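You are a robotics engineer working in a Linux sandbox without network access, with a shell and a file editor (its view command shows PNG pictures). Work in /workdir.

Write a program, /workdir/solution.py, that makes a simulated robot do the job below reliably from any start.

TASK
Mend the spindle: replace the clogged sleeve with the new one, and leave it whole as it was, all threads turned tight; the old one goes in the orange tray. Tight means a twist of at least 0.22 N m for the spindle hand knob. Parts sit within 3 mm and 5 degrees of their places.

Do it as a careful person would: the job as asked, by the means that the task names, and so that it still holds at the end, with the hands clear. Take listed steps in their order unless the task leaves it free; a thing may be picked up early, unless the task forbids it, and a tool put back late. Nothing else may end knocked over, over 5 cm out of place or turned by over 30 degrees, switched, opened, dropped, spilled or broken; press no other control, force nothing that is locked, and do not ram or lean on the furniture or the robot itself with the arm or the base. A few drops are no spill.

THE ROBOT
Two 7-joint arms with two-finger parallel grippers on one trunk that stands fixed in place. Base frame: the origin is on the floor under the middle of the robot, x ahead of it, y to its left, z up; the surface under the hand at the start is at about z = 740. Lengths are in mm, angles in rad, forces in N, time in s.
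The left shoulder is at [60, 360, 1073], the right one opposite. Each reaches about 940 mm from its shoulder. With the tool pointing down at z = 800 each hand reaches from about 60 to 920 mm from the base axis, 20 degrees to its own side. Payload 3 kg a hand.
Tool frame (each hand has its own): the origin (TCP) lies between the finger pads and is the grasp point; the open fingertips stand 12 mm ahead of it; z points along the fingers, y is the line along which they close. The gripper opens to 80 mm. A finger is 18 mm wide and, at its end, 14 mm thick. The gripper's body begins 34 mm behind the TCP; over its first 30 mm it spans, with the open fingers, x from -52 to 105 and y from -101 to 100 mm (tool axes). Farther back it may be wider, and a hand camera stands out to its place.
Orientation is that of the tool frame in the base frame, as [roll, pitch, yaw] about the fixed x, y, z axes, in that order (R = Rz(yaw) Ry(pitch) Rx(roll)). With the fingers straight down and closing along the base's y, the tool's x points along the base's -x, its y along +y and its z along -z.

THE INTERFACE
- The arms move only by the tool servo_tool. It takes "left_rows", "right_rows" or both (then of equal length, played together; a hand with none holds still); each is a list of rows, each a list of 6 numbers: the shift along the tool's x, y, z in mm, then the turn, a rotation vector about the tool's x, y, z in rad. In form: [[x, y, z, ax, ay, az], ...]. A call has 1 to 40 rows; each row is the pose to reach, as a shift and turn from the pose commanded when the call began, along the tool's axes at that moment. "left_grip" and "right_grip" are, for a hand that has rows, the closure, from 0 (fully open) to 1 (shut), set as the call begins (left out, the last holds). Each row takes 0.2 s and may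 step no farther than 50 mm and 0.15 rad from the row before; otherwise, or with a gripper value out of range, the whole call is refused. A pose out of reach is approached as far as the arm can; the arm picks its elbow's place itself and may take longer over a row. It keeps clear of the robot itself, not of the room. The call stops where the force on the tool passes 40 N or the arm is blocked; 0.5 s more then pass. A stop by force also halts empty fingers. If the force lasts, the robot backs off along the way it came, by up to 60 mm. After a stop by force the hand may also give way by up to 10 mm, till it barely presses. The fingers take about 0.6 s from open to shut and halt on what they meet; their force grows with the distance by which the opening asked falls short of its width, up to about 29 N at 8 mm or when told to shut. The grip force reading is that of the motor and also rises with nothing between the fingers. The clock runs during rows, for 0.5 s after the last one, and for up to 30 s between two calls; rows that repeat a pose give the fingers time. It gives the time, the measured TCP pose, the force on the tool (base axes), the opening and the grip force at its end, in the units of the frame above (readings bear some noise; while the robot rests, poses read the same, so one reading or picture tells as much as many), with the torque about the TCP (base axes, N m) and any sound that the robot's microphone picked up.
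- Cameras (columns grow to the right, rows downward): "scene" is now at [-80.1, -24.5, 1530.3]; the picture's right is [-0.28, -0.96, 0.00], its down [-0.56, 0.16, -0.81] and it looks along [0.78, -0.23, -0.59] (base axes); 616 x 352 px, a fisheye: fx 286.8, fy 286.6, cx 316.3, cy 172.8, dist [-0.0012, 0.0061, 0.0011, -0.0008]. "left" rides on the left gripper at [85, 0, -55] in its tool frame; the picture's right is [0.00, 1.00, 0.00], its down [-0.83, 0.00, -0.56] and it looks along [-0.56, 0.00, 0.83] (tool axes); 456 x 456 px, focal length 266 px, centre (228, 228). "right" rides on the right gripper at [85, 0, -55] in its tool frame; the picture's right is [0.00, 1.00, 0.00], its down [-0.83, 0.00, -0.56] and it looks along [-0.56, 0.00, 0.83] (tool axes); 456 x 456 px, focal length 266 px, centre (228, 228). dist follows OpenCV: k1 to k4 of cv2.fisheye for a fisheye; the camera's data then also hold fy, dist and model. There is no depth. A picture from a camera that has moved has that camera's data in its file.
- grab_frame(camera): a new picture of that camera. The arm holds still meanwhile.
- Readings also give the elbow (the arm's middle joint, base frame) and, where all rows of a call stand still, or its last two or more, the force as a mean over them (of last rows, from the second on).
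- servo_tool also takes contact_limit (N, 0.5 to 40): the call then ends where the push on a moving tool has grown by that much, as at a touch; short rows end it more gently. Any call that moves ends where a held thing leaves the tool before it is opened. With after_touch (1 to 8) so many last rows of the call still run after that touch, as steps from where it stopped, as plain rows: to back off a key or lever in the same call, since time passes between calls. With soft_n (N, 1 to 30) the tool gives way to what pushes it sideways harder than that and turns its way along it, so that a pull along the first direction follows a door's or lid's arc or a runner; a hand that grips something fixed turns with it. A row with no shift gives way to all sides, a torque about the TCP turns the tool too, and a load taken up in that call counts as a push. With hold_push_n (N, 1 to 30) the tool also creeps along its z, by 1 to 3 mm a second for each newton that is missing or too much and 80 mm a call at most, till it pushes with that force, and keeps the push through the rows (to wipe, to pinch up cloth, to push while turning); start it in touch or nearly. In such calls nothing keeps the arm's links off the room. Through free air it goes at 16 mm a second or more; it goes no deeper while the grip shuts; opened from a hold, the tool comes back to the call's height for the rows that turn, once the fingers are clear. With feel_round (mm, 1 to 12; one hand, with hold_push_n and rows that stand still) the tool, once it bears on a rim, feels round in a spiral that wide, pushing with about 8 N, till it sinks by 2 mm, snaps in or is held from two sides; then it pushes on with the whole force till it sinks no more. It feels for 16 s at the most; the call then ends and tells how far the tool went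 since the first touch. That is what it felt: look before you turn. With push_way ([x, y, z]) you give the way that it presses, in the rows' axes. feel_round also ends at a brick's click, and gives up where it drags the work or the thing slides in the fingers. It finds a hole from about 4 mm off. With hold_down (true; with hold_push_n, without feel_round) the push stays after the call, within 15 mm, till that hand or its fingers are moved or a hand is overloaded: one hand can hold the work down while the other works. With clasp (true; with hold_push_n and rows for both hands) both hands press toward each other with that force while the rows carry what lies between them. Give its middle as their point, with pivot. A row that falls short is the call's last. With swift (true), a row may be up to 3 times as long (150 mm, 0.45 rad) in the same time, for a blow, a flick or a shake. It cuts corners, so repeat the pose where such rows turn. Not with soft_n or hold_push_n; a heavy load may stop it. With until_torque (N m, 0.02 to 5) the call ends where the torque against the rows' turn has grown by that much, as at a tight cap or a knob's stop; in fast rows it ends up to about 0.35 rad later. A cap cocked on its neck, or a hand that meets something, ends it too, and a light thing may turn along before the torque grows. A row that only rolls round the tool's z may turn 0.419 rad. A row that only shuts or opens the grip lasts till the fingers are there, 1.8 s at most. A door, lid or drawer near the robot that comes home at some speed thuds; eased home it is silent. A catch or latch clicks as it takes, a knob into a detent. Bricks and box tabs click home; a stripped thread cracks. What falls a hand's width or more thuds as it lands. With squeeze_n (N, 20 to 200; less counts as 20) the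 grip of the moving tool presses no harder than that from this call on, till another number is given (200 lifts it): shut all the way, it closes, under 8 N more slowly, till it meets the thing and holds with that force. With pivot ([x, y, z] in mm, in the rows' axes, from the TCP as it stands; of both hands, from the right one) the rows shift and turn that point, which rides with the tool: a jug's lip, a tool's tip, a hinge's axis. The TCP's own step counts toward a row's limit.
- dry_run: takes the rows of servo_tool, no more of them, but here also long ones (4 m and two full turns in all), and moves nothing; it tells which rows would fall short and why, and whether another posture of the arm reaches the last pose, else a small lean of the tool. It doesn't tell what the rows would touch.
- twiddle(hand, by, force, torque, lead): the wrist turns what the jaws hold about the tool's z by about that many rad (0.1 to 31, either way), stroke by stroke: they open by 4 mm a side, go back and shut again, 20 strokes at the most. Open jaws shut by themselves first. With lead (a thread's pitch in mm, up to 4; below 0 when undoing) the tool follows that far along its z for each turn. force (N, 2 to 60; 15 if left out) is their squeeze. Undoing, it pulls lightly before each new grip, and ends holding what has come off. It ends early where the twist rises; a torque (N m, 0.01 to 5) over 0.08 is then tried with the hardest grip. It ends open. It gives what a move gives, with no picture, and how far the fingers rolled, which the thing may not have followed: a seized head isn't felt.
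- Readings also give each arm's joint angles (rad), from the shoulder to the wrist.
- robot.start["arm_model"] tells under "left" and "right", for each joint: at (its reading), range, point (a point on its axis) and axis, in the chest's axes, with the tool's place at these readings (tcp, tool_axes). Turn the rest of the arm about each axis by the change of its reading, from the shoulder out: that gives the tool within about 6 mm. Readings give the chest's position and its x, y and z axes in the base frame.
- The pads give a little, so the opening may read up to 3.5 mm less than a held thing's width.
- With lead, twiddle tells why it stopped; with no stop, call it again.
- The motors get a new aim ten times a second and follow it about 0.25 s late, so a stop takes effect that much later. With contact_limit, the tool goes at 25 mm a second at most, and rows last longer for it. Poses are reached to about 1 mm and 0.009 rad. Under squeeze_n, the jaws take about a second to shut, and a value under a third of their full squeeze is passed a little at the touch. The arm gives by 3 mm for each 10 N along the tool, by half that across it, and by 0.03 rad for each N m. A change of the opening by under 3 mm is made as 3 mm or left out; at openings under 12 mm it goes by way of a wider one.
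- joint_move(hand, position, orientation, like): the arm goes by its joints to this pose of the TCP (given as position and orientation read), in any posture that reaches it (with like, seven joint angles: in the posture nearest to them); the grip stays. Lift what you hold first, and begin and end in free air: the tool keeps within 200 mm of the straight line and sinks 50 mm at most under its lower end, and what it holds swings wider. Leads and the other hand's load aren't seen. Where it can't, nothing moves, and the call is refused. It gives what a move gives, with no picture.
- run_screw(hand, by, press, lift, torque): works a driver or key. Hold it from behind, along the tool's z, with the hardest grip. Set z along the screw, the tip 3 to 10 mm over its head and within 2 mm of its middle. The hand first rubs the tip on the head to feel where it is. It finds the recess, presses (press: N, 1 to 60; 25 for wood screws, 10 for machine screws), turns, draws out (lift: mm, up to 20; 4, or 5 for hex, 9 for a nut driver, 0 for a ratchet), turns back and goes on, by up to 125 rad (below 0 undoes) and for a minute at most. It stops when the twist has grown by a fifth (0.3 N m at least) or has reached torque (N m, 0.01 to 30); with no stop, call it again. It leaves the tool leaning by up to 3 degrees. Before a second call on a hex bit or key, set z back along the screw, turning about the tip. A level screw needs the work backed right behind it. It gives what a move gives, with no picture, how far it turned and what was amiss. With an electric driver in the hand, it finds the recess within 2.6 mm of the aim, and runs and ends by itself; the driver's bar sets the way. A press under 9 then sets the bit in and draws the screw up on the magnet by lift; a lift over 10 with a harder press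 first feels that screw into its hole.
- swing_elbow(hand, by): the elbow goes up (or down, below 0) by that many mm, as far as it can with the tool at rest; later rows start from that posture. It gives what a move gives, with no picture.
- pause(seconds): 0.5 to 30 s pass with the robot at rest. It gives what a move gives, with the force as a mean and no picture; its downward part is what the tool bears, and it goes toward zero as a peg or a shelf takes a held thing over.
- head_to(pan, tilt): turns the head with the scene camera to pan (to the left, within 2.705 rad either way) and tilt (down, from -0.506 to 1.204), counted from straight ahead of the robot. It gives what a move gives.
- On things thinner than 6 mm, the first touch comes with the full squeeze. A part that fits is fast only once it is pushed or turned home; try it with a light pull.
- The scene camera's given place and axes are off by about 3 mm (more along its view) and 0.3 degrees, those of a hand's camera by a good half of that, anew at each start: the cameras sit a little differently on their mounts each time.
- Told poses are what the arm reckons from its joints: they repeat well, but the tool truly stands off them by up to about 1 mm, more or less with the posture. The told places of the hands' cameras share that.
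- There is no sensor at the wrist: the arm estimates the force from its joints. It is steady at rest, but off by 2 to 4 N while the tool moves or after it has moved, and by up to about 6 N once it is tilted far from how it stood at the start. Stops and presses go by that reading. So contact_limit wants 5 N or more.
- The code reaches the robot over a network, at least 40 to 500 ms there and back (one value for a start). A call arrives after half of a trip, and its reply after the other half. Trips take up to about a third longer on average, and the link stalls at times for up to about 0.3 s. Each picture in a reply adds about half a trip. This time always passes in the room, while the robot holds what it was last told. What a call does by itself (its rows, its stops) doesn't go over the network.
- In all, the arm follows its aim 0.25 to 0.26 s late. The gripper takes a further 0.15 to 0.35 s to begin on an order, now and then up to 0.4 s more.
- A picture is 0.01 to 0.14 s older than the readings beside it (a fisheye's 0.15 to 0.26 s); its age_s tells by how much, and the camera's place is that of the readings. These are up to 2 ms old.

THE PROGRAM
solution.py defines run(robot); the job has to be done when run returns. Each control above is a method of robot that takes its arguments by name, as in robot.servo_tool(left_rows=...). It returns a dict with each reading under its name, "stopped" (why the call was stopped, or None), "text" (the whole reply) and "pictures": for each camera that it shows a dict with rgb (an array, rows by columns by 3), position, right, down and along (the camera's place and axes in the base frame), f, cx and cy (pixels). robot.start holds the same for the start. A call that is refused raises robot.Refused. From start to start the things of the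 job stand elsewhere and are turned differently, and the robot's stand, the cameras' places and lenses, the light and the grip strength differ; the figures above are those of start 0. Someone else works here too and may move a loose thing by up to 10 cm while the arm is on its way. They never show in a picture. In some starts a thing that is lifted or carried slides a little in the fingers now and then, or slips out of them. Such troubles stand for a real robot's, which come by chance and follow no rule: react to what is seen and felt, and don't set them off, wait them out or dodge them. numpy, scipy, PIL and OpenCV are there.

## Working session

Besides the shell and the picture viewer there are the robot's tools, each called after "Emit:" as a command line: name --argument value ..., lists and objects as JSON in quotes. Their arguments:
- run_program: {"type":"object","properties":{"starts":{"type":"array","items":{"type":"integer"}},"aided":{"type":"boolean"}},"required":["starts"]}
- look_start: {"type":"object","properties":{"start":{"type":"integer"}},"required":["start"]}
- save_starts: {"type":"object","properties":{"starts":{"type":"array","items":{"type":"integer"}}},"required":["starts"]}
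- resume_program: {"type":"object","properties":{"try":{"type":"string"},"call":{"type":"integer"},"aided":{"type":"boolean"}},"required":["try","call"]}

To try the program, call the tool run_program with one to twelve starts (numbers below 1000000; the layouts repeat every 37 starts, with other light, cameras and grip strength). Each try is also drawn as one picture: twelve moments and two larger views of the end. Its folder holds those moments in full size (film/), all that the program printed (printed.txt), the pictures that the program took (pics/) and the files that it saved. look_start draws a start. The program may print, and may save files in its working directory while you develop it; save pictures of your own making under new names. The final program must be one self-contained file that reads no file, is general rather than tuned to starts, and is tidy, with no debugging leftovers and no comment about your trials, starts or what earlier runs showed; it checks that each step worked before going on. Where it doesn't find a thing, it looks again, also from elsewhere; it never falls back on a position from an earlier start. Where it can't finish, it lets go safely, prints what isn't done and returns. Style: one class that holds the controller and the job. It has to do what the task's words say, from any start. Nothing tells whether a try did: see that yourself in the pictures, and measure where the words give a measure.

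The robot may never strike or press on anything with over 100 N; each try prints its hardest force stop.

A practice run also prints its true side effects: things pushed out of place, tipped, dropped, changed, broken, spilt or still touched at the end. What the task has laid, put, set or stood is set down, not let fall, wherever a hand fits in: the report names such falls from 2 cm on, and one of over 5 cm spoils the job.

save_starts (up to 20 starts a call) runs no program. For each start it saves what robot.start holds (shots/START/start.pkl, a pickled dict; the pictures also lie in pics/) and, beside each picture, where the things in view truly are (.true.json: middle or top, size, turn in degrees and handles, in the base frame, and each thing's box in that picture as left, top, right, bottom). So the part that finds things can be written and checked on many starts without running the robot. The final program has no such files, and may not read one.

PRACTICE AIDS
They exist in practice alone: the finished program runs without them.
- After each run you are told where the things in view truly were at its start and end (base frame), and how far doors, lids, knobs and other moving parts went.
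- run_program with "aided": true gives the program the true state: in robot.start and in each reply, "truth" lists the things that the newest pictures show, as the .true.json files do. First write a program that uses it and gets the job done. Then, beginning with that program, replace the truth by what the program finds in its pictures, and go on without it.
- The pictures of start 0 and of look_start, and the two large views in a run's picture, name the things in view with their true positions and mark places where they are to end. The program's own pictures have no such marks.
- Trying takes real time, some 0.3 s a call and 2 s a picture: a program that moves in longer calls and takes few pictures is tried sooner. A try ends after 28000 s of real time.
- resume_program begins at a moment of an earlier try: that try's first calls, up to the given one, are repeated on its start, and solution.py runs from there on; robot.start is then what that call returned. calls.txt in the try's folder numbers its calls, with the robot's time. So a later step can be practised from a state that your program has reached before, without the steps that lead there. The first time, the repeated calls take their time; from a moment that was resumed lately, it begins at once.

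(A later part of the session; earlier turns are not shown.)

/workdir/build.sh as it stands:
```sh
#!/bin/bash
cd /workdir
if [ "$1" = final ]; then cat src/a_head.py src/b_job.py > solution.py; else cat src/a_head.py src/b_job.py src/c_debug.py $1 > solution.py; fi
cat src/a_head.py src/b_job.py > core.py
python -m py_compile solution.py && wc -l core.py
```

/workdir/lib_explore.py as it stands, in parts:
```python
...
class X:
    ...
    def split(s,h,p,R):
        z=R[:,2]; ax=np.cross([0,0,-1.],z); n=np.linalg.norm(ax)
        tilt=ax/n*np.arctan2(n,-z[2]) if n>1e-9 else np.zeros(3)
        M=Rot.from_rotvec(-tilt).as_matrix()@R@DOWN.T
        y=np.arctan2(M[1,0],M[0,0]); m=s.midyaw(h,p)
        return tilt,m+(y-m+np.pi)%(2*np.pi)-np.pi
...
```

Emit:
run_program --starts '[148,153,160,161,162,163,164,165,166,167,168,169]' --aided true

```text
start 148: the program ran to its end; ended at 658 s after 446 calls; force stops 0; side effects: none; picture: runs/036_start148/film.png
truly, at the start (base frame, mm): sanding spindle stand middle [764.0, 162.0, 800.0], turned 68.0 degrees; new sleeve middle [631.0, -197.0, 773.0], turned 127.0 degrees; top flange middle [764.0, 162.0, 827.0], turned 68.0 degrees; brass spacing collar middle [764.0, 162.0, 842.0], turned 68.0 degrees; spindle hand knob middle [764.0, 162.0, 863.0], turned 68.0 degrees; clogged sleeve middle [764.0, 162.0, 791.0], turned 68.0 degrees; scrap tray top [762.0, 412.0, 744.0], turned 118.0 degrees; spindle leaflet middle [429.0, 5.0, 873.0], turned 78.0 degrees; blue cloth middle [377.0, 558.0, 759.0], its own corners [[423.0, 511.0, 741.0], [466.0, 582.0, 759.0], [284.0, 601.0, 741.0], [287.0, 457.0, 741.0]], 27% lying open; sleeve board middle [700.0, -140.0, 745.0], turned 90.0 degrees
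truly, at the end (base frame, mm): sanding spindle stand middle [764.0, 161.0, 800.0], turned 65.0 degrees; new sleeve middle [765.0, 162.0, 791.0], turned -40.0 degrees; top flange middle [765.0, 161.0, 827.0], turned 69.0 degrees; spindle hand knob middle [764.0, 161.0, 863.0], turned -89.0 degrees; clogged sleeve middle [765.0, 415.0, 771.0], turned 90.0 degrees; scrap tray top [762.0, 412.0, 744.0], turned 118.0 degrees; blue cloth middle [377.0, 558.0, 759.0], its own corners [[423.0, 511.0, 741.0], [466.0, 582.0, 759.0], [284.0, 601.0, 741.0], [287.0, 457.0, 741.0]], 27% lying open
Trouble: the collar left the fingers.
The new sleeve is on, the knob is tight and the old sleeve is in the tray.
cpu 17

start 153: the program ran to its end; ended at 654 s after 475 calls; force stops 0; side effects: none; picture: runs/036_start153/film.png
truly, at the start (base frame, mm): sanding spindle stand middle [747.0, -111.0, 800.0], turned 50.0 degrees; new sleeve middle [654.0, -353.0, 774.0], turned 102.0 degrees; top flange middle [747.0, -111.0, 827.0], turned 50.0 degrees; brass spacing collar middle [747.0, -111.0, 842.0], turned 50.0 degrees; spindle hand knob middle [747.0, -111.0, 863.0], turned 50.0 degrees; clogged sleeve middle [747.0, -111.0, 791.0], turned 50.0 degrees; scrap tray top [762.0, 301.0, 744.0], turned 68.0 degrees; orange tray middle [762.0, 301.0, 757.0], turned 68.0 degrees; spindle leaflet middle [452.0, -44.0, 873.0], turned 97.0 degrees; sleeve board middle [700.0, -290.0, 745.0], turned 90.0 degrees; blue cloth middle [377.0, 408.0, 759.0], its own corners [[423.0, 361.0, 741.0], [466.0, 432.0, 759.0], [284.0, 451.0, 741.0], [287.0, 307.0, 741.0]], 27% lying open
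truly, at the end (base frame, mm): sanding spindle stand middle [747.0, -111.0, 800.0], turned 49.0 degrees; new sleeve middle [747.0, -111.0, 791.0], turned -34.0 degrees; top flange middle [748.0, -111.0, 827.0], turned 149.0 degrees; brass spacing collar middle [747.0, -111.0, 842.0], turned 59.0 degrees; spindle hand knob middle [747.0, -111.0, 863.0], turned -143.0 degrees; clogged sleeve middle [750.0, 305.0, 771.0], turned -110.0 degrees; scrap tray top [762.0, 301.0, 744.0], turned 68.0 degrees; blue cloth middle [377.0, 408.0, 759.0], its own corners [[423.0, 361.0, 741.0], [466.0, 432.0, 759.0], [284.0, 451.0, 741.0], [287.0, 307.0, 741.0]], 27% lying open
Trouble: the new sleeve left the fingers.
The new sleeve is on, the knob is tight and the old sleeve is in the tray.
cpu 19

start 160: the program ran to its end; ended at 784 s after 473 calls; force stops 0; side effects: none; picture: runs/036_start160/film.png
truly, at the start (base frame, mm): sanding spindle stand middle [708.0, -95.0, 800.0], turned 128.0 degrees; new sleeve middle [639.0, -301.0, 775.0], turned -78.0 degrees; top flange middle [708.0, -95.0, 827.0], turned 128.0 degrees; brass spacing collar middle [708.0, -95.0, 842.0], turned 128.0 degrees; spindle hand knob middle [708.0, -95.0, 863.0], turned 128.0 degrees; clogged sleeve middle [708.0, -95.0, 791.0], turned 128.0 degrees; scrap tray top [762.0, 228.0, 744.0], turned 72.0 degrees; sleeve board middle [700.0, -340.0, 745.0], turned 90.0 degrees; spindle leaflet middle [451.0, 40.0, 873.0], turned 85.0 degrees; orange tray middle [762.0, 228.0, 757.0], turned 72.0 degrees; blue cloth middle [377.0, 358.0, 759.0], its own corners [[423.0, 311.0, 741.0], [466.0, 382.0, 759.0], [284.0, 401.0, 741.0], [287.0, 257.0, 741.0]], 27% lying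 open
truly, at the end (base frame, mm): sanding spindle stand middle [709.0, -95.0, 800.0], turned 128.0 degrees; new sleeve middle [708.0, -95.0, 791.0], turned -18.0 degrees; top flange middle [709.0, -95.0, 827.0], turned 10.0 degrees; spindle hand knob middle [709.0, -95.0, 863.0], turned -18.0 degrees; clogged sleeve middle [768.0, 230.0, 771.0], turned 78.0 degrees; scrap tray top [762.0, 228.0, 744.0], turned 72.0 degrees; blue cloth middle [377.0, 358.0, 759.0], its own corners [[423.0, 311.0, 741.0], [466.0, 382.0, 759.0], [284.0, 401.0, 741.0], [287.0, 257.0, 741.0]], 27% lying open
Trouble: the old sleeve is not where it was.
The new sleeve is on, the knob is tight and the old sleeve is in the tray.
cpu 21

start 161: the program ran to its end; ended at 959 s after 650 calls; force stops 0; side effects: none; picture: runs/036_start161/film.png
truly, at the start (base frame, mm): sanding spindle stand middle [646.0, -19.0, 800.0], turned 95.0 degrees; new sleeve middle [647.0, -259.0, 778.0], turned 1.0 degrees; top flange middle [646.0, -19.0, 827.0], turned 95.0 degrees; brass spacing collar middle [646.0, -19.0, 842.0], turned 95.0 degrees; spindle hand knob middle [646.0, -19.0, 863.0], turned 95.0 degrees; clogged sleeve middle [646.0, -19.0, 791.0], turned 95.0 degrees; scrap tray top [718.0, 268.0, 744.0], turned 106.0 degrees; sleeve board middle [700.0, -240.0, 745.0], turned 90.0 degrees; spindle leaflet middle [439.0, -47.0, 873.0], turned 94.0 degrees; orange tray middle [718.0, 268.0, 757.0], turned 106.0 degrees; blue cloth middle [377.0, 458.0, 759.0], its own corners [[423.0, 411.0, 741.0], [466.0, 482.0, 759.0], [284.0, 501.0, 741.0], [287.0, 357.0, 741.0]], 27% lying open
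truly, at the end (base frame, mm): sanding spindle stand middle [646.0, -18.0, 800.0], turned 96.0 degrees; new sleeve middle [646.0, -19.0, 791.0], turned 46.0 degrees; top flange middle [646.0, -18.0, 827.0], turned 149.0 degrees; spindle hand knob middle [646.0, -18.0, 863.0], turned -126.0 degrees; clogged sleeve middle [726.0, 268.0, 771.0], turned -10.0 degrees; scrap tray top [719.0, 268.0, 744.0], turned 106.0 degrees; blue cloth middle [377.0, 458.0, 759.0], its own corners [[423.0, 411.0, 741.0], [466.0, 482.0, 759.0], [284.0, 501.0, 741.0], [287.0, 357.0, 741.0]], 27% lying open
Trouble: the old sleeve is not where it was.
Trouble: the knob left the fingers.
Trouble: the knob left the fingers.
The new sleeve is on, the knob is tight and the old sleeve is in the tray.
cpu 36

start 162: the program ran to its end; ended at 533 s after 390 calls; force stops 0; side effects: none; picture: runs/036_start162/film.png
truly, at the start (base frame, mm): sanding spindle stand middle [718.0, 170.0, 800.0], turned 138.0 degrees; new sleeve middle [640.0, -132.0, 774.0], turned -176.0 degrees; top flange middle [718.0, 170.0, 827.0], turned 138.0 degrees; brass spacing collar middle [718.0, 170.0, 842.0], turned 138.0 degrees; spindle hand knob middle [718.0, 170.0, 863.0], turned 138.0 degrees; clogged sleeve middle [718.0, 170.0, 791.0], turned 138.0 degrees; scrap tray top [779.0, 403.0, 744.0], turned 114.0 degrees; spindle leaflet middle [410.0, 55.0, 873.0], turned 96.0 degrees; sleeve board middle [698.0, -178.0, 745.0], turned 93.0 degrees; blue cloth middle [377.0, 508.0, 759.0], its own corners [[423.0, 461.0, 741.0], [466.0, 532.0, 759.0], [284.0, 551.0, 741.0], [287.0, 407.0, 741.0]], 27% lying open
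truly, at the end (base frame, mm): sanding spindle stand middle [718.0, 170.0, 800.0], turned 137.0 degrees; new sleeve middle [717.0, 170.0, 791.0], turned 76.0 degrees; top flange middle [718.0, 170.0, 827.0], turned 136.0 degrees; spindle hand knob middle [718.0, 170.0, 863.0], turned -20.0 degrees; clogged sleeve middle [787.0, 400.0, 771.0], turned 145.0 degrees; scrap tray top [779.0, 403.0, 744.0], turned 114.0 degrees; blue cloth middle [377.0, 508.0, 759.0], its own corners [[423.0, 461.0, 741.0], [466.0, 532.0, 759.0], [284.0, 551.0, 741.0], [287.0, 407.0, 741.0]], 27% lying open
The new sleeve is on, the knob is tight and the old sleeve is in the tray.
cpu 16

start 163: the program ran to its end; ended at 656 s after 425 calls; force stops 0; side effects: none; picture: runs/036_start163/film.png
truly, at the start (base frame, mm): sanding spindle stand middle [651.0, 109.0, 800.0], turned -65.0 degrees; new sleeve middle [819.0, 280.0, 778.0], turned -124.0 degrees; top flange middle [651.0, 109.0, 827.0], turned -65.0 degrees; brass spacing collar middle [651.0, 109.0, 842.0], turned -65.0 degrees; spindle hand knob middle [651.0, 109.0, 863.0], turned -65.0 degrees; clogged sleeve middle [651.0, 109.0, 791.0], turned -65.0 degrees; scrap tray top [697.0, -253.0, 744.0], turned -108.0 degrees; orange tray middle [697.0, -253.0, 757.0], turned -108.0 degrees
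truly, at the end (base frame, mm): sanding spindle stand middle [650.0, 108.0, 800.0], turned -67.0 degrees; new sleeve middle [650.0, 107.0, 791.0], turned -79.0 degrees; top flange middle [651.0, 107.0, 827.0], turned -62.0 degrees; brass spacing collar middle [650.0, 108.0, 842.0], turned -60.0 degrees; spindle hand knob middle [650.0, 108.0, 863.0], turned 152.0 degrees; clogged sleeve middle [700.0, -256.0, 771.0], turned -136.0 degrees; scrap tray top [697.0, -253.0, 744.0], turned -108.0 degrees
The new sleeve is on, the knob is tight and the old sleeve is in the tray.
cpu 15

start 164: the program ran to its end; ended at 584 s after 412 calls; force stops 0; side effects: none; picture: runs/036_start164/film.png
truly, at the start (base frame, mm): sanding spindle stand middle [536.0, 63.0, 800.0], turned -112.0 degrees; new sleeve middle [673.0, 244.0, 775.0], turned -138.0 degrees; top flange middle [536.0, 63.0, 827.0], turned -112.0 degrees; brass spacing collar middle [536.0, 63.0, 842.0], turned -112.0 degrees; spindle hand knob middle [536.0, 63.0, 863.0], turned -112.0 degrees; clogged sleeve middle [536.0, 63.0, 791.0], turned -112.0 degrees; scrap tray top [563.0, -364.0, 744.0], turned -117.0 degrees; sleeve board middle [603.0, 236.0, 745.0], turned -88.0 degrees; orange tray middle [563.0, -364.0, 757.0], turned -117.0 degrees; spindle leaflet middle [832.0, -106.0, 873.0], turned -95.0 degrees
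truly, at the end (base frame, mm): sanding spindle stand middle [536.0, 63.0, 800.0], turned -112.0 degrees; new sleeve middle [536.0, 63.0, 791.0], turned -81.0 degrees; top flange middle [536.0, 63.0, 827.0], turned -113.0 degrees; brass spacing collar middle [536.0, 62.0, 842.0], turned -105.0 degrees; spindle hand knob middle [536.0, 63.0, 863.0], turned 82.0 degrees; clogged sleeve middle [558.0, -366.0, 771.0], turned -146.0 degrees; scrap tray top [563.0, -364.0, 744.0], turned -117.0 degrees; orange tray middle [563.0, -364.0, 757.0], turned -117.0 degrees
The new sleeve is on, the knob is tight and the old sleeve is in the tray.
cpu 16

start 165: the program ran to its end; ended at 594 s after 417 calls; force stops 0; side effects: none; picture: runs/036_start165/film.png
truly, at the start (base frame, mm): sanding spindle stand middle [743.0, 78.0, 800.0], turned 140.0 degrees; new sleeve middle [635.0, -244.0, 773.0], turned -24.0 degrees; top flange middle [743.0, 78.0, 827.0], turned 140.0 degrees; brass spacing collar middle [743.0, 78.0, 842.0], turned 140.0 degrees; spindle hand knob middle [743.0, 78.0, 863.0], turned 140.0 degrees; clogged sleeve middle [743.0, 78.0, 791.0], turned 140.0 degrees; scrap tray top [757.0, 312.0, 744.0], turned 106.0 degrees; spindle leaflet middle [441.0, -33.0, 873.0], turned 82.0 degrees; sleeve board middle [700.0, -190.0, 745.0], turned 90.0 degrees; blue cloth middle [377.0, 508.0, 759.0], its own corners [[423.0, 461.0, 741.0], [466.0, 532.0, 759.0], [284.0, 551.0, 741.0], [287.0, 407.0, 741.0]], 27% lying open; orange tray middle [757.0, 312.0, 757.0], turned 106.0 degrees
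truly, at the end (base frame, mm): sanding spindle stand middle [742.0, 77.0, 800.0], turned 138.0 degrees; new sleeve middle [742.0, 77.0, 791.0], turned -116.0 degrees; top flange middle [742.0, 77.0, 827.0], turned 131.0 degrees; spindle hand knob middle [742.0, 77.0, 863.0], turned -38.0 degrees; clogged sleeve middle [765.0, 311.0, 771.0], turned 169.0 degrees; scrap tray top [757.0, 312.0, 744.0], turned 106.0 degrees; blue cloth middle [377.0, 508.0, 759.0], its own corners [[423.0, 461.0, 741.0], [466.0, 532.0, 759.0], [284.0, 551.0, 741.0], [287.0, 407.0, 741.0]], 27% lying open
The new sleeve is on, the knob is tight and the old sleeve is in the tray.
cpu 18

start 166: the program ran to its end; ended at 687 s after 454 calls; force stops 0; side effects: none; picture: runs/036_start166/film.png
truly, at the start (base frame, mm): sanding spindle stand middle [576.0, -27.0, 800.0], turned -81.0 degrees; new sleeve middle [718.0, 261.0, 778.0], turned -23.0 degrees; top flange middle [576.0, -27.0, 827.0], turned -81.0 degrees; brass spacing collar middle [576.0, -27.0, 842.0], turned -81.0 degrees; spindle hand knob middle [576.0, -27.0, 863.0], turned -81.0 degrees; clogged sleeve middle [576.0, -27.0, 791.0], turned -81.0 degrees; scrap tray top [576.0, -223.0, 744.0], turned -67.0 degrees; orange tray middle [576.0, -223.0, 757.0], turned -67.0 degrees; sleeve board middle [671.0, 262.0, 745.0], turned -83.0 degrees
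truly, at the end (base frame, mm): sanding spindle stand middle [576.0, -27.0, 800.0], turned -82.0 degrees; new sleeve middle [576.0, -27.0, 791.0], turned -158.0 degrees; top flange middle [576.0, -27.0, 827.0], turned -84.0 degrees; brass spacing collar middle [576.0, -27.0, 842.0], turned -77.0 degrees; spindle hand knob middle [576.0, -27.0, 863.0], turned 111.0 degrees; clogged sleeve middle [575.0, -222.0, 771.0], turned -75.0 degrees; scrap tray top [576.0, -223.0, 744.0], turned -67.0 degrees
Trouble: the collar left the fingers.
The new sleeve is on, the knob is tight and the old sleeve is in the tray.
cpu 18

start 167: the program ran to its end; ended at 601 s after 413 calls; force stops 0; side effects: none; picture: runs/036_start167/film.png
truly, at the start (base frame, mm): sanding spindle stand middle [777.0, 47.0, 800.0], turned 76.0 degrees; new sleeve middle [640.0, -154.0, 778.0], turned 22.0 degrees; top flange middle [777.0, 47.0, 827.0], turned 76.0 degrees; brass spacing collar middle [777.0, 47.0, 842.0], turned 76.0 degrees; spindle hand knob middle [777.0, 47.0, 863.0], turned 76.0 degrees; clogged sleeve middle [777.0, 47.0, 791.0], turned 76.0 degrees; scrap tray top [726.0, 318.0, 744.0], turned 72.0 degrees; spindle leaflet middle [478.0, 176.0, 873.0], turned 95.0 degrees; sleeve board middle [694.0, -181.0, 745.0], turned 95.0 degrees; orange tray middle [726.0, 318.0, 757.0], turned 72.0 degrees; blue cloth middle [377.0, 508.0, 759.0], its own corners [[423.0, 461.0, 741.0], [466.0, 532.0, 759.0], [284.0, 551.0, 741.0], [287.0, 407.0, 741.0]], 27% lying open
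truly, at the end (base frame, mm): sanding spindle stand middle [777.0, 47.0, 800.0], turned 76.0 degrees; new sleeve middle [777.0, 47.0, 791.0], turned 66.0 degrees; top flange middle [778.0, 47.0, 827.0], turned 83.0 degrees; spindle hand knob middle [777.0, 47.0, 863.0], turned -94.0 degrees; clogged sleeve middle [735.0, 320.0, 771.0], turned -80.0 degrees; scrap tray top [726.0, 318.0, 744.0], turned 72.0 degrees; blue cloth middle [377.0, 508.0, 759.0], its own corners [[423.0, 461.0, 741.0], [466.0, 532.0, 759.0], [284.0, 551.0, 741.0], [287.0, 407.0, 741.0]], 27% lying open
The new sleeve is on, the knob is tight and the old sleeve is in the tray.
cpu 16

start 168: the program ran to its end; ended at 647 s after 441 calls; force stops 0; side effects: none; picture: runs/036_start168/film.png
truly, at the start (base frame, mm): sanding spindle stand middle [546.0, -16.0, 800.0], turned -115.0 degrees; new sleeve middle [664.0, 262.0, 773.0], turned -86.0 degrees; top flange middle [546.0, -16.0, 827.0], turned -115.0 degrees; brass spacing collar middle [546.0, -16.0, 842.0], turned -115.0 degrees; spindle hand knob middle [546.0, -16.0, 863.0], turned -115.0 degrees; clogged sleeve middle [546.0, -16.0, 791.0], turned -115.0 degrees; scrap tray top [550.0, -298.0, 744.0], turned -117.0 degrees; orange tray middle [550.0, -298.0, 757.0], turned -117.0 degrees; sleeve board middle [607.0, 202.0, 745.0], turned -99.0 degrees; spindle leaflet middle [842.0, 14.0, 873.0], turned -81.0 degrees
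truly, at the end (base frame, mm): sanding spindle stand middle [546.0, -17.0, 800.0], turned -115.0 degrees; new sleeve middle [546.0, -16.0, 791.0], turned -131.0 degrees; top flange middle [545.0, -16.0, 827.0], turned -126.0 degrees; brass spacing collar middle [545.0, -16.0, 842.0], turned -107.0 degrees; spindle hand knob middle [546.0, -17.0, 863.0], turned 59.0 degrees; clogged sleeve middle [548.0, -295.0, 771.0], turned -145.0 degrees; scrap tray top [550.0, -298.0, 744.0], turned -117.0 degrees
The new sleeve is on, the knob is tight and the old sleeve is in the tray.
cpu 16

start 169: the program ran to its end; ended at 575 s after 412 calls; force stops 0; side effects: none; picture: runs/036_start169/film.png
truly, at the start (base frame, mm): sanding spindle stand middle [769.0, 69.0, 800.0], turned 99.0 degrees; new sleeve middle [624.0, -218.0, 774.0], turned 77.0 degrees; top flange middle [769.0, 69.0, 827.0], turned 99.0 degrees; brass spacing collar middle [769.0, 69.0, 842.0], turned 99.0 degrees; spindle hand knob middle [769.0, 69.0, 863.0], turned 99.0 degrees; clogged sleeve middle [769.0, 69.0, 791.0], turned 99.0 degrees; scrap tray top [699.0, 360.0, 744.0], turned 101.0 degrees; spindle leaflet middle [414.0, 31.0, 873.0], turned 82.0 degrees; orange tray middle [699.0, 360.0, 757.0], turned 101.0 degrees; sleeve board middle [696.0, -223.0, 745.0], turned 88.0 degrees; blue cloth middle [377.0, 458.0, 759.0], its own corners [[423.0, 411.0, 741.0], [466.0, 482.0, 759.0], [284.0, 501.0, 741.0], [287.0, 357.0, 741.0]], 27% lying open
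truly, at the end (base frame, mm): sanding spindle stand middle [769.0, 69.0, 800.0], turned 98.0 degrees; new sleeve middle [769.0, 69.0, 791.0], turned -99.0 degrees; top flange middle [769.0, 69.0, 827.0], turned 106.0 degrees; brass spacing collar middle [768.0, 69.0, 842.0], turned 86.0 degrees; spindle hand knob middle [769.0, 69.0, 863.0], turned -88.0 degrees; clogged sleeve middle [700.0, 360.0, 771.0], turned 172.0 degrees; scrap tray top [699.0, 360.0, 744.0], turned 101.0 degrees; blue cloth middle [377.0, 458.0, 759.0], its own corners [[423.0, 411.0, 741.0], [466.0, 482.0, 759.0], [284.0, 501.0, 741.0], [287.0, 357.0, 741.0]], 27% lying open
Trouble: the collar left the fingers.
The new sleeve is on, the knob is tight and the old sleeve is in the tray.
cpu 16
```

```bash
cd /workdir && ls runs | tail -3 && ./build.sh final && awk 'length>120{print FILENAME": "FNR": "length}' solution.py; python - <<'EOF'
import ast,re
src=open('/workdir/solution.py').read(); t=ast.parse(src)
names=[n.name for n in ast.walk(t) if isinstance(n,ast.FunctionDef)]
for n in t.body:
    if isinstance(n,ast.Assign):
        for x in n.targets:
            names+=[e.id for e in ast.walk(x) if isinstance(e,ast.Name)]
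for n in set(names):
    if len(re.findall(r'\b'+n+r'\b',src))<2: print('unused',n)
print([l for l in src.split('\n') if re.search(r'open\(|truth|pickle|start \d|debug|TODO',l)])
EOF
grep -n "print(" solution.py; cp -r src src_v036
```

```text
036_start167
036_start168
036_start169
1762 core.py
unused __init__
[]
1011:                    print(f"Trouble: {trouble}.")
1710:                print(f"Trouble: {trouble}.")
1721:            print(f"Trouble: {trouble}.")
1740:                print(f"Trouble: {trouble}.")
1754:            print(f"Stopping: {trouble}. Not done:",
1758:            print("The new sleeve is on, the knob is tight and the old sleeve is in the tray.")
```

```bash
cd /workdir && for s in 148 153 160 161 162 163 164 165 166 167 168 169; do f=runs/036_start$s; echo "== $s: $(grep -c '> locate' $f/log.txt) locates, $(grep -c "turned" $f/log.txt) second looks; $(grep -i -h 'hardest' $f/*.txt | head -1 | cut -c1-100)"; awk '/> twist_home/{f=1} f&&/Tz/{for(i=1;i<=NF;i++) if($i=="Tz") printf "%s ",$(i+1)} /< twist_home/{f=0; print $0}' $f/log.txt; done
```

```text
== 148: 3 locates, 0 second looks; 
-0.24 0.48 0.72 0.68 0.88 0.55     < twist_home True
== 153: 3 locates, 0 second looks; 
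-0.09 0.25 0.27 0.43 0.45 0.58 0.7 0.88 0.76     < twist_home True
== 160: 4 locates, 0 second looks; 
0.19 0.5 0.42 0.59 0.58 0.54 0.85 0.04     < twist_home True
== 161: 11 locates, 0 second looks; 
0.14 0.43 0.6 0.57 0.61 0.49     < twist_home True
== 162: 2 locates, 0 second looks; 
-0.03 0.36 0.41 0.49 0.63 0.68 0.53     < twist_home True
== 163: 2 locates, 0 second looks; 
-0.07 0.25 0.4 0.52 0.57 0.75 0.68     < twist_home True
== 164: 2 locates, 0 second looks; 
-0.24 0.28 0.45 0.3 0.38 0.61 0.5 0.73 0.64     < twist_home True
== 165: 2 locates, 0 second looks; 
-0.54 0.39 0.71 0.59 0.86 0.3     < twist_home True
== 166: 2 locates, 0 second looks; 
-0.06 0.21 0.17 0.36 0.1 0.2 0.46 0.37 0.71 0.8 0.1     < twist_home True
== 167: 2 locates, 0 second looks; 
0.07 0.16 0.0 -0.01 -0.17 0.06 0.07 0.02 0.01     < twist_home False
-0.07 0.24 0.43 0.44 0.51 0.57 0.72 0.61     < twist_home True
== 168: 2 locates, 0 second looks; 
-0.06 0.31 0.5 0.43 0.63 0.81 0.38     < twist_home True
== 169: 3 locates, 0 second looks; 
0.08 0.58 0.65 0.81 0.87 0.5     < twist_home True
```

View /workdir/runs/036_start161/film.png

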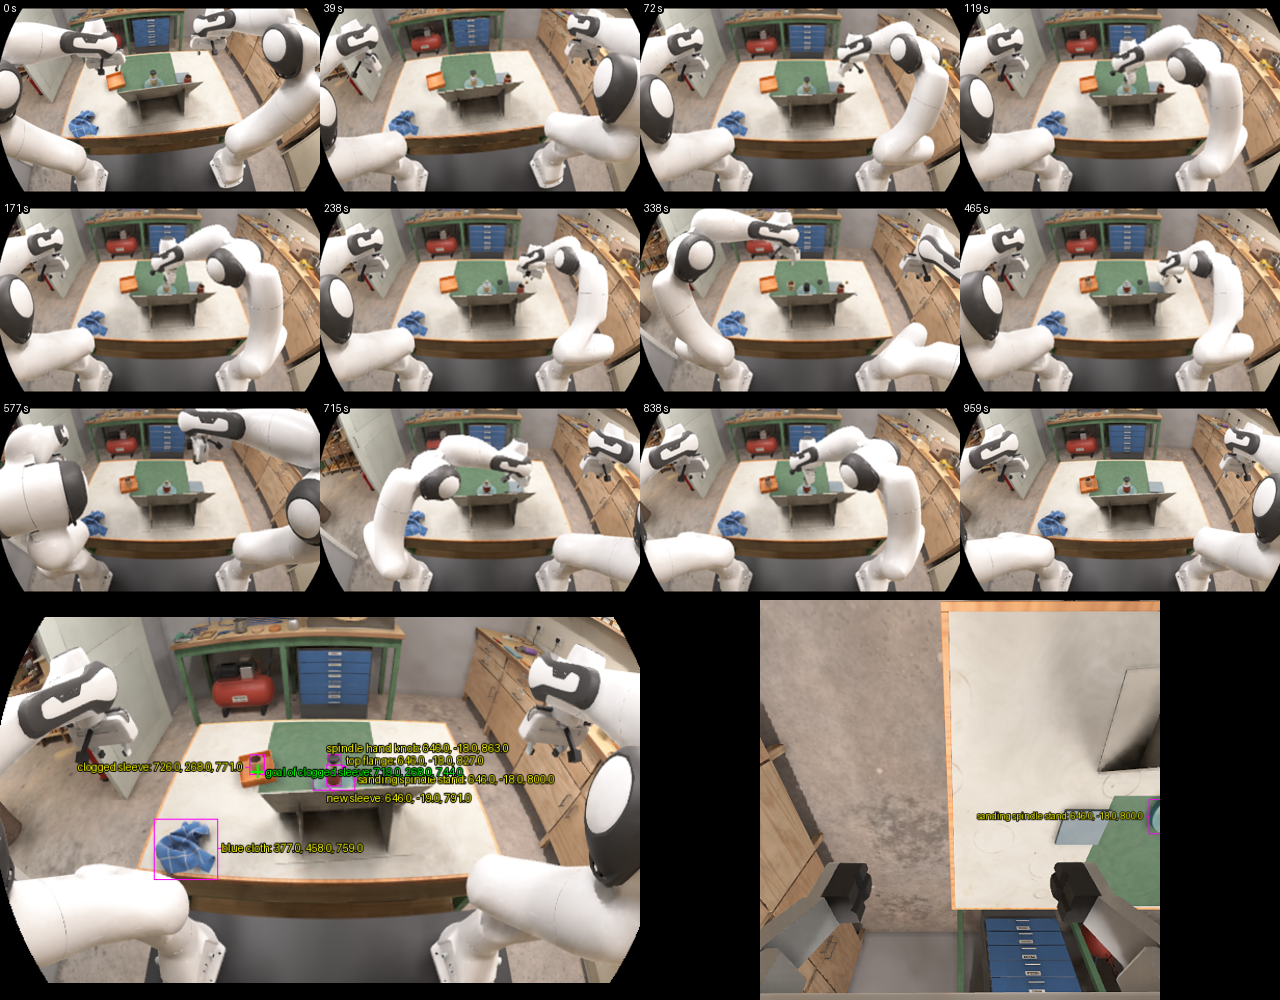

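Emit:
run_program --starts '[170,171,172,173,174,175,176,177,178,179,180,181]' --aided false

```text
start 170: the program ran to its end; ended at 810 s after 506 calls; force stops 0; side effects: none; picture: runs/037_start170/film.png
truly, at the start (base frame, mm): sanding spindle stand middle [658.0, 108.0, 800.0], turned -134.0 degrees; new sleeve middle [724.0, 330.0, 773.0], turned 63.0 degrees; top flange middle [658.0, 108.0, 827.0], turned -134.0 degrees; brass spacing collar middle [658.0, 108.0, 842.0], turned -134.0 degrees; spindle hand knob middle [658.0, 108.0, 863.0], turned -134.0 degrees; clogged sleeve middle [658.0, 108.0, 791.0], turned -134.0 degrees; scrap tray top [659.0, -305.0, 744.0], turned -110.0 degrees; sleeve board middle [650.0, 290.0, 745.0], turned -90.0 degrees; orange tray middle [659.0, -305.0, 757.0], turned -110.0 degrees; spindle leaflet middle [896.0, -114.0, 873.0], turned -95.0 degrees
truly, at the end (base frame, mm): sanding spindle stand middle [658.0, 108.0, 800.0], turned -134.0 degrees; new sleeve middle [657.0, 108.0, 791.0], turned 70.0 degrees; top flange middle [658.0, 108.0, 827.0], turned -133.0 degrees; brass spacing collar middle [658.0, 108.0, 842.0], turned -158.0 degrees; spindle hand knob middle [658.0, 108.0, 863.0], turned 30.0 degrees; clogged sleeve middle [664.0, -305.0, 771.0], turned 151.0 degrees; scrap tray top [659.0, -305.0, 744.0], turned -110.0 degrees
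Trouble: the tray is not where it was.
Trouble: the new sleeve left the fingers.
Trouble: the collar left the fingers.
The new sleeve is on, the knob is tight and the old sleeve is in the tray.

start 171: the program ran to its end; ended at 678 s after 466 calls; force stops 0; side effects: none; picture: runs/037_start171/film.png
truly, at the start (base frame, mm): sanding spindle stand middle [731.0, 44.0, 800.0], turned 168.0 degrees; new sleeve middle [677.0, -208.0, 778.0], turned 90.0 degrees; top flange middle [731.0, 44.0, 827.0], turned 168.0 degrees; brass spacing collar middle [731.0, 44.0, 842.0], turned 168.0 degrees; spindle hand knob middle [731.0, 44.0, 863.0], turned 168.0 degrees; clogged sleeve middle [731.0, 44.0, 791.0], turned 168.0 degrees; scrap tray top [700.0, 341.0, 744.0], turned 105.0 degrees; spindle leaflet middle [467.0, 16.0, 873.0], turned 98.0 degrees; sleeve board middle [677.0, -208.0, 745.0], turned 90.0 degrees; orange tray middle [700.0, 341.0, 757.0], turned 105.0 degrees; blue cloth middle [377.0, 458.0, 759.0], its own corners [[423.0, 411.0, 741.0], [466.0, 482.0, 759.0], [284.0, 501.0, 741.0], [287.0, 357.0, 741.0]], 27% lying open
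truly, at the end (base frame, mm): sanding spindle stand middle [731.0, 43.0, 800.0], turned 168.0 degrees; new sleeve middle [731.0, 43.0, 791.0], turned 149.0 degrees; top flange middle [732.0, 43.0, 827.0], turned -144.0 degrees; spindle hand knob middle [731.0, 43.0, 863.0], turned 29.0 degrees; clogged sleeve middle [699.0, 345.0, 771.0], turned 45.0 degrees; scrap tray top [700.0, 341.0, 744.0], turned 105.0 degrees; blue cloth middle [377.0, 458.0, 759.0], its own corners [[423.0, 411.0, 741.0], [466.0, 482.0, 759.0], [284.0, 501.0, 741.0], [287.0, 357.0, 741.0]], 27% lying open
Trouble: the flange left the fingers.
The new sleeve is on, the knob is tight and the old sleeve is in the tray.

start 172: the program ran to its end; ended at 575 s after 419 calls; force stops 0; side effects: none; picture: runs/037_start172/film.png
truly, at the start (base frame, mm): sanding spindle stand middle [643.0, 12.0, 800.0], turned -26.0 degrees; new sleeve middle [759.0, 267.0, 773.0], turned 26.0 degrees; top flange middle [643.0, 12.0, 827.0], turned -26.0 degrees; brass spacing collar middle [643.0, 12.0, 842.0], turned -26.0 degrees; spindle hand knob middle [643.0, 12.0, 863.0], turned -26.0 degrees; clogged sleeve middle [643.0, 12.0, 791.0], turned -26.0 degrees; scrap tray top [625.0, -243.0, 744.0], turned -102.0 degrees; orange tray middle [625.0, -243.0, 757.0], turned -102.0 degrees; sleeve board middle [700.0, 340.0, 745.0], turned -90.0 degrees; spindle leaflet middle [937.0, -11.0, 873.0], turned -86.0 degrees
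truly, at the end (base frame, mm): sanding spindle stand middle [643.0, 11.0, 800.0], turned -29.0 degrees; new sleeve middle [643.0, 11.0, 791.0], turned 85.0 degrees; top flange middle [643.0, 11.0, 827.0], turned -14.0 degrees; brass spacing collar middle [642.0, 11.0, 842.0], turned 6.0 degrees; spindle hand knob middle [643.0, 11.0, 863.0], turned -169.0 degrees; clogged sleeve middle [631.0, -239.0, 771.0], turned -135.0 degrees; scrap tray top [625.0, -243.0, 744.0], turned -102.0 degrees
Trouble: the knob left the fingers.
Trouble: the collar left the fingers.
Trouble: the flange left the fingers.
The new sleeve is on, the knob is tight and the old sleeve is in the tray.

start 173: the program ran to its end; ended at 591 s after 401 calls; force stops 0; side effects: none; picture: runs/037_start173/film.png
truly, at the start (base frame, mm): sanding spindle stand middle [699.0, 199.0, 800.0], turned 61.0 degrees; new sleeve middle [635.0, -190.0, 774.0], turned -88.0 degrees; top flange middle [699.0, 199.0, 827.0], turned 61.0 degrees; brass spacing collar middle [699.0, 199.0, 842.0], turned 61.0 degrees; spindle hand knob middle [699.0, 199.0, 863.0], turned 61.0 degrees; clogged sleeve middle [699.0, 199.0, 791.0], turned 61.0 degrees; scrap tray top [763.0, 446.0, 744.0], turned 87.0 degrees; spindle leaflet middle [451.0, 212.0, 873.0], turned 86.0 degrees; blue cloth middle [377.0, 558.0, 759.0], its own corners [[423.0, 511.0, 741.0], [466.0, 582.0, 759.0], [284.0, 601.0, 741.0], [287.0, 457.0, 741.0]], 27% lying open; orange tray middle [763.0, 446.0, 757.0], turned 87.0 degrees; sleeve board middle [685.0, -131.0, 745.0], turned 90.0 degrees
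truly, at the end (base frame, mm): sanding spindle stand middle [699.0, 199.0, 800.0], turned 60.0 degrees; new sleeve middle [700.0, 199.0, 791.0], turned 150.0 degrees; top flange middle [700.0, 199.0, 827.0], turned 76.0 degrees; spindle hand knob middle [699.0, 199.0, 863.0], turned -81.0 degrees; clogged sleeve middle [762.0, 443.0, 771.0], turned 55.0 degrees; scrap tray top [763.0, 446.0, 744.0], turned 87.0 degrees; blue cloth middle [377.0, 558.0, 759.0], its own corners [[423.0, 511.0, 741.0], [466.0, 582.0, 759.0], [284.0, 601.0, 741.0], [287.0, 457.0, 741.0]], 27% lying open
The new sleeve is on, the knob is tight and the old sleeve is in the tray.

start 174: the program ran to its end; ended at 633 s after 436 calls; force stops 0; side effects: none; picture: runs/037_start174/film.png
truly, at the start (base frame, mm): sanding spindle stand middle [812.0, 119.0, 800.0], turned 136.0 degrees; new sleeve middle [729.0, -174.0, 773.0], turned 77.0 degrees; top flange middle [812.0, 119.0, 827.0], turned 136.0 degrees; brass spacing collar middle [812.0, 119.0, 842.0], turned 136.0 degrees; spindle hand knob middle [812.0, 119.0, 863.0], turned 136.0 degrees; clogged sleeve middle [812.0, 119.0, 791.0], turned 136.0 degrees; scrap tray top [820.0, 364.0, 744.0], turned 91.0 degrees; spindle leaflet middle [515.0, 105.0, 873.0], turned 95.0 degrees; blue cloth middle [477.0, 458.0, 759.0], its own corners [[523.0, 411.0, 741.0], [566.0, 482.0, 759.0], [384.0, 501.0, 741.0], [387.0, 357.0, 741.0]], 27% lying open
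truly, at the end (base frame, mm): sanding spindle stand middle [812.0, 118.0, 800.0], turned 136.0 degrees; new sleeve middle [813.0, 119.0, 791.0], turned 168.0 degrees; top flange middle [812.0, 118.0, 827.0], turned 121.0 degrees; spindle hand knob middle [812.0, 118.0, 863.0], turned -24.0 degrees; clogged sleeve middle [825.0, 365.0, 771.0], turned -90.0 degrees; scrap tray top [820.0, 364.0, 744.0], turned 91.0 degrees; blue cloth middle [477.0, 458.0, 759.0], its own corners [[523.0, 411.0, 741.0], [566.0, 482.0, 759.0], [384.0, 501.0, 741.0], [387.0, 357.0, 741.0]], 27% lying open
The new sleeve is on, the knob is tight and the old sleeve is in the tray.

start 175: the program ran to its end; ended at 604 s after 415 calls; force stops 0; side effects: none; picture: runs/037_start175/film.png
truly, at the start (base frame, mm): sanding spindle stand middle [605.0, -36.0, 800.0], turned -60.0 degrees; new sleeve middle [722.0, 319.0, 774.0], turned 155.0 degrees; top flange middle [605.0, -36.0, 827.0], turned -60.0 degrees; brass spacing collar middle [605.0, -36.0, 842.0], turned -60.0 degrees; spindle hand knob middle [605.0, -36.0, 863.0], turned -60.0 degrees; clogged sleeve middle [605.0, -36.0, 791.0], turned -60.0 degrees; scrap tray top [572.0, -270.0, 744.0], turned -88.0 degrees; orange tray middle [572.0, -270.0, 757.0], turned -88.0 degrees; sleeve board middle [650.0, 290.0, 745.0], turned -90.0 degrees
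truly, at the end (base frame, mm): sanding spindle stand middle [605.0, -36.0, 800.0], turned -60.0 degrees; new sleeve middle [605.0, -35.0, 791.0], turned 82.0 degrees; top flange middle [605.0, -36.0, 827.0], turned -59.0 degrees; brass spacing collar middle [605.0, -36.0, 842.0], turned -61.0 degrees; spindle hand knob middle [605.0, -36.0, 863.0], turned 113.0 degrees; clogged sleeve middle [580.0, -270.0, 771.0], turned -85.0 degrees; scrap tray top [572.0, -270.0, 744.0], turned -88.0 degrees
The new sleeve is on, the knob is tight and the old sleeve is in the tray.

start 176: the program ran to its end; ended at 773 s after 520 calls; force stops 0; side effects: none; picture: runs/037_start176/film.png
truly, at the start (base frame, mm): sanding spindle stand middle [791.0, 30.0, 800.0], turned 103.0 degrees; new sleeve middle [680.0, -148.0, 775.0], turned -169.0 degrees; top flange middle [791.0, 30.0, 827.0], turned 103.0 degrees; brass spacing collar middle [791.0, 30.0, 842.0], turned 103.0 degrees; spindle hand knob middle [791.0, 30.0, 863.0], turned 103.0 degrees; clogged sleeve middle [791.0, 30.0, 791.0], turned 103.0 degrees; scrap tray top [762.0, 410.0, 744.0], turned 79.0 degrees; spindle leaflet middle [538.0, 172.0, 873.0], turned 94.0 degrees; orange tray middle [762.0, 410.0, 757.0], turned 79.0 degrees; sleeve board middle [748.0, -133.0, 745.0], turned 93.0 degrees; blue cloth middle [427.0, 558.0, 759.0], its own corners [[473.0, 511.0, 741.0], [516.0, 582.0, 759.0], [334.0, 601.0, 741.0], [337.0, 457.0, 741.0]], 27% lying open
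truly, at the end (base frame, mm): sanding spindle stand middle [791.0, 30.0, 800.0], turned 103.0 degrees; new sleeve middle [792.0, 30.0, 791.0], turned -123.0 degrees; top flange middle [791.0, 30.0, 827.0], turned -121.0 degrees; spindle hand knob middle [791.0, 30.0, 863.0], turned -89.0 degrees; clogged sleeve middle [766.0, 410.0, 771.0], turned -75.0 degrees; blue cloth middle [427.0, 558.0, 759.0], its own corners [[473.0, 511.0, 741.0], [516.0, 582.0, 759.0], [334.0, 601.0, 741.0], [337.0, 457.0, 741.0]], 27% lying open
Trouble: the new sleeve left the fingers.
Trouble: the new sleeve left the fingers.
Trouble: the new sleeve is not where it was.
The new sleeve is on, the knob is tight and the old sleeve is in the tray.

start 177: the program ran to its end; ended at 664 s after 438 calls; force stops 0; side effects: none; picture: runs/037_start177/film.png
truly, at the start (base frame, mm): sanding spindle stand middle [609.0, 81.0, 800.0], turned -145.0 degrees; new sleeve middle [726.0, 321.0, 774.0], turned -100.0 degrees; top flange middle [609.0, 81.0, 827.0], turned -145.0 degrees; brass spacing collar middle [609.0, 81.0, 842.0], turned -145.0 degrees; spindle hand knob middle [609.0, 81.0, 863.0], turned -145.0 degrees; clogged sleeve middle [609.0, 81.0, 791.0], turned -145.0 degrees; scrap tray top [613.0, -290.0, 744.0], turned -84.0 degrees; sleeve board middle [650.0, 290.0, 745.0], turned -90.0 degrees; orange tray middle [613.0, -290.0, 757.0], turned -84.0 degrees
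truly, at the end (base frame, mm): sanding spindle stand middle [609.0, 81.0, 800.0], turned -146.0 degrees; new sleeve middle [609.0, 81.0, 791.0], turned -56.0 degrees; top flange middle [608.0, 81.0, 827.0], turned -87.0 degrees; brass spacing collar middle [608.0, 81.0, 842.0], turned 177.0 degrees; spindle hand knob middle [609.0, 81.0, 863.0], turned 27.0 degrees; clogged sleeve middle [617.0, -292.0, 771.0], turned 65.0 degrees; scrap tray top [613.0, -290.0, 744.0], turned -84.0 degrees
Trouble: the flange is not where it was.
The new sleeve is on, the knob is tight and the old sleeve is in the tray.

start 178: the program ran to its end; ended at 720 s after 426 calls; force stops 0; side effects: none; picture: runs/037_start178/film.png
truly, at the start (base frame, mm): sanding spindle stand middle [617.0, -69.0, 800.0], turned -128.0 degrees; new sleeve middle [701.0, 223.0, 778.0], turned -88.0 degrees; top flange middle [617.0, -69.0, 827.0], turned -128.0 degrees; brass spacing collar middle [617.0, -69.0, 842.0], turned -128.0 degrees; spindle hand knob middle [617.0, -69.0, 863.0], turned -128.0 degrees; clogged sleeve middle [617.0, -69.0, 791.0], turned -128.0 degrees; scrap tray top [680.0, -275.0, 744.0], turned -74.0 degrees; sleeve board middle [701.0, 223.0, 745.0], turned -88.0 degrees; orange tray middle [680.0, -275.0, 757.0], turned -74.0 degrees
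truly, at the end (base frame, mm): sanding spindle stand middle [617.0, -69.0, 800.0], turned -128.0 degrees; new sleeve middle [617.0, -69.0, 791.0], turned 135.0 degrees; top flange middle [617.0, -69.0, 827.0], turned -127.0 degrees; spindle hand knob middle [617.0, -69.0, 863.0], turned 51.0 degrees; clogged sleeve middle [680.0, -274.0, 771.0], turned -160.0 degrees; scrap tray top [680.0, -275.0, 744.0], turned -74.0 degrees
Trouble: the new sleeve is not where it was.
The new sleeve is on, the knob is tight and the old sleeve is in the tray.

start 179: the program ran to its end; ended at 717 s after 457 calls; force stops 0; side effects: none; picture: runs/037_start179/film.png
truly, at the start (base frame, mm): sanding spindle stand middle [757.0, 71.0, 800.0], turned 64.0 degrees; new sleeve middle [723.0, -262.0, 778.0], turned 87.0 degrees; top flange middle [757.0, 71.0, 827.0], turned 64.0 degrees; brass spacing collar middle [757.0, 71.0, 842.0], turned 64.0 degrees; spindle hand knob middle [757.0, 71.0, 863.0], turned 64.0 degrees; clogged sleeve middle [757.0, 71.0, 791.0], turned 64.0 degrees; scrap tray top [796.0, 282.0, 744.0], turned 121.0 degrees; blue cloth middle [427.0, 408.0, 759.0], its own corners [[473.0, 361.0, 741.0], [516.0, 432.0, 759.0], [334.0, 451.0, 741.0], [337.0, 307.0, 741.0]], 27% lying open; spindle leaflet middle [507.0, -2.0, 873.0], turned 85.0 degrees; orange tray middle [796.0, 282.0, 757.0], turned 121.0 degrees; sleeve board middle [723.0, -262.0, 745.0], turned 87.0 degrees
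truly, at the end (base frame, mm): sanding spindle stand middle [756.0, 71.0, 800.0], turned 64.0 degrees; new sleeve middle [757.0, 71.0, 791.0], turned 100.0 degrees; top flange middle [757.0, 71.0, 827.0], turned 48.0 degrees; spindle hand knob middle [756.0, 71.0, 863.0], turned -88.0 degrees; clogged sleeve middle [799.0, 285.0, 771.0], turned -156.0 degrees; scrap tray top [796.0, 282.0, 744.0], turned 121.0 degrees; blue cloth middle [427.0, 408.0, 759.0], its own corners [[473.0, 361.0, 741.0], [516.0, 432.0, 759.0], [334.0, 451.0, 741.0], [337.0, 307.0, 741.0]], 27% lying open
Trouble: the flange left the fingers.
The new sleeve is on, the knob is tight and the old sleeve is in the tray.

start 180: the program ran to its end; ended at 602 s after 435 calls; force stops 0; side effects: none; picture: runs/037_start180/film.png
truly, at the start (base frame, mm): sanding spindle stand middle [755.0, 66.0, 800.0], turned 95.0 degrees; new sleeve middle [630.0, -267.0, 773.0], turned -10.0 degrees; top flange middle [755.0, 66.0, 827.0], turned 95.0 degrees; spindle hand knob middle [755.0, 66.0, 863.0], turned 95.0 degrees; clogged sleeve middle [755.0, 66.0, 791.0], turned 95.0 degrees; scrap tray top [724.0, 348.0, 744.0], turned 96.0 degrees; spindle leaflet middle [432.0, 56.0, 873.0], turned 79.0 degrees; sleeve board middle [693.0, -214.0, 745.0], turned 82.0 degrees; blue cloth middle [377.0, 458.0, 759.0], its own corners [[423.0, 411.0, 741.0], [466.0, 482.0, 759.0], [284.0, 501.0, 741.0], [287.0, 357.0, 741.0]], 27% lying open; orange tray middle [724.0, 348.0, 757.0], turned 96.0 degrees
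truly, at the end (base frame, mm): sanding spindle stand middle [754.0, 66.0, 800.0], turned 94.0 degrees; new sleeve middle [753.0, 66.0, 791.0], turned 141.0 degrees; top flange middle [754.0, 66.0, 827.0], turned 89.0 degrees; spindle hand knob middle [754.0, 66.0, 863.0], turned -92.0 degrees; clogged sleeve middle [726.0, 350.0, 771.0], turned 160.0 degrees; scrap tray top [724.0, 348.0, 744.0], turned 96.0 degrees; blue cloth middle [377.0, 458.0, 759.0], its own corners [[423.0, 411.0, 741.0], [466.0, 482.0, 759.0], [284.0, 501.0, 741.0], [287.0, 357.0, 741.0]], 27% lying open
The new sleeve is on, the knob is tight and the old sleeve is in the tray.

start 181: the program ran to its end; ended at 604 s after 433 calls; force stops 0; side effects: none; picture: runs/037_start181/film.png
truly, at the start (base frame, mm): sanding spindle stand middle [768.0, -15.0, 800.0], turned 70.0 degrees; new sleeve middle [628.0, -347.0, 774.0], turned 167.0 degrees; top flange middle [768.0, -15.0, 827.0], turned 70.0 degrees; brass spacing collar middle [768.0, -15.0, 842.0], turned 70.0 degrees; spindle hand knob middle [768.0, -15.0, 863.0], turned 70.0 degrees; clogged sleeve middle [768.0, -15.0, 791.0], turned 70.0 degrees; scrap tray top [768.0, 225.0, 744.0], turned 88.0 degrees; spindle leaflet middle [446.0, -40.0, 873.0], turned 82.0 degrees; blue cloth middle [377.0, 358.0, 759.0], its own corners [[423.0, 311.0, 741.0], [466.0, 382.0, 759.0], [284.0, 401.0, 741.0], [287.0, 257.0, 741.0]], 27% lying open; orange tray middle [768.0, 225.0, 757.0], turned 88.0 degrees; sleeve board middle [700.0, -340.0, 745.0], turned 90.0 degrees
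truly, at the end (base frame, mm): sanding spindle stand middle [768.0, -14.0, 800.0], turned 69.0 degrees; new sleeve middle [769.0, -14.0, 791.0], turned -88.0 degrees; top flange middle [768.0, -14.0, 827.0], turned 74.0 degrees; spindle hand knob middle [768.0, -14.0, 863.0], turned -75.0 degrees; clogged sleeve middle [774.0, 226.0, 771.0], turned 150.0 degrees; scrap tray top [768.0, 225.0, 744.0], turned 88.0 degrees; blue cloth middle [377.0, 358.0, 759.0], its own corners [[423.0, 311.0, 741.0], [466.0, 382.0, 759.0], [284.0, 401.0, 741.0], [287.0, 257.0, 741.0]], 27% lying open
The new sleeve is on, the knob is tight and the old sleeve is in the tray.
```

```bash
cd /workdir && cmp solution.py core.py && echo "clean build in place"; ls runs/037_start171 | head; tail -n 40 runs/037_start171/calls.txt | cut -c1-220; ls runs/037_start171/pics | tail -24; cat runs/037_start171/printed.txt
```

```text
clean build in place
calls.txt
film
film.png
pics
printed.txt
solution.py
427 616.1 s servo_tool
428 617.8 s servo_tool
429 621.2 s servo_tool
430 622.4 s servo_tool
431 625.8 s servo_tool
432 625.9 s grab_frame
433 627.0 s servo_tool
434 629.0 s servo_tool
435 631.2 s servo_tool
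436 637.2 s servo_tool
437 638.4 s servo_tool
438 641.2 s servo_tool
439 641.3 s grab_frame
440 642.4 s servo_tool
441 644.1 s servo_tool
442 650.9 s servo_tool
443 652.3 s pause
444 653.3 s servo_tool
445 654.1 s servo_tool
446 655.0 s servo_tool
447 655.8 s servo_tool
448 656.6 s servo_tool
449 657.4 s servo_tool
450 658.2 s servo_tool
451 659.0 s servo_tool
452 660.0 s servo_tool
453 661.6 s servo_tool
454 663.5 s servo_tool
455 665.0 s servo_tool
456 666.6 s servo_tool
457 666.7 s grab_frame
458 669.2 s servo_tool
459 669.3 s grab_frame
460 670.6 s servo_tool
461 670.7 s grab_frame
462 672.3 s servo_tool
463 672.4 s grab_frame
464 673.7 s servo_tool
465 673.8 s grab_frame
466 677.5 s servo_tool
447_left.json
447_left.png
453_left.json
453_left.png
459_left.json
459_left.png
466_left.json
466_left.png
472_left.json
472_left.png
478_left.json
478_left.png
486_left.json
486_left.png
504_left.json
504_left.png
506_left.json
506_left.png
508_left.json
508_left.png
511_left.json
511_left.png
513_left.json
513_left.png
Trouble: the flange left the fingers.
The new sleeve is on, the knob is tight and the old sleeve is in the tray.
```

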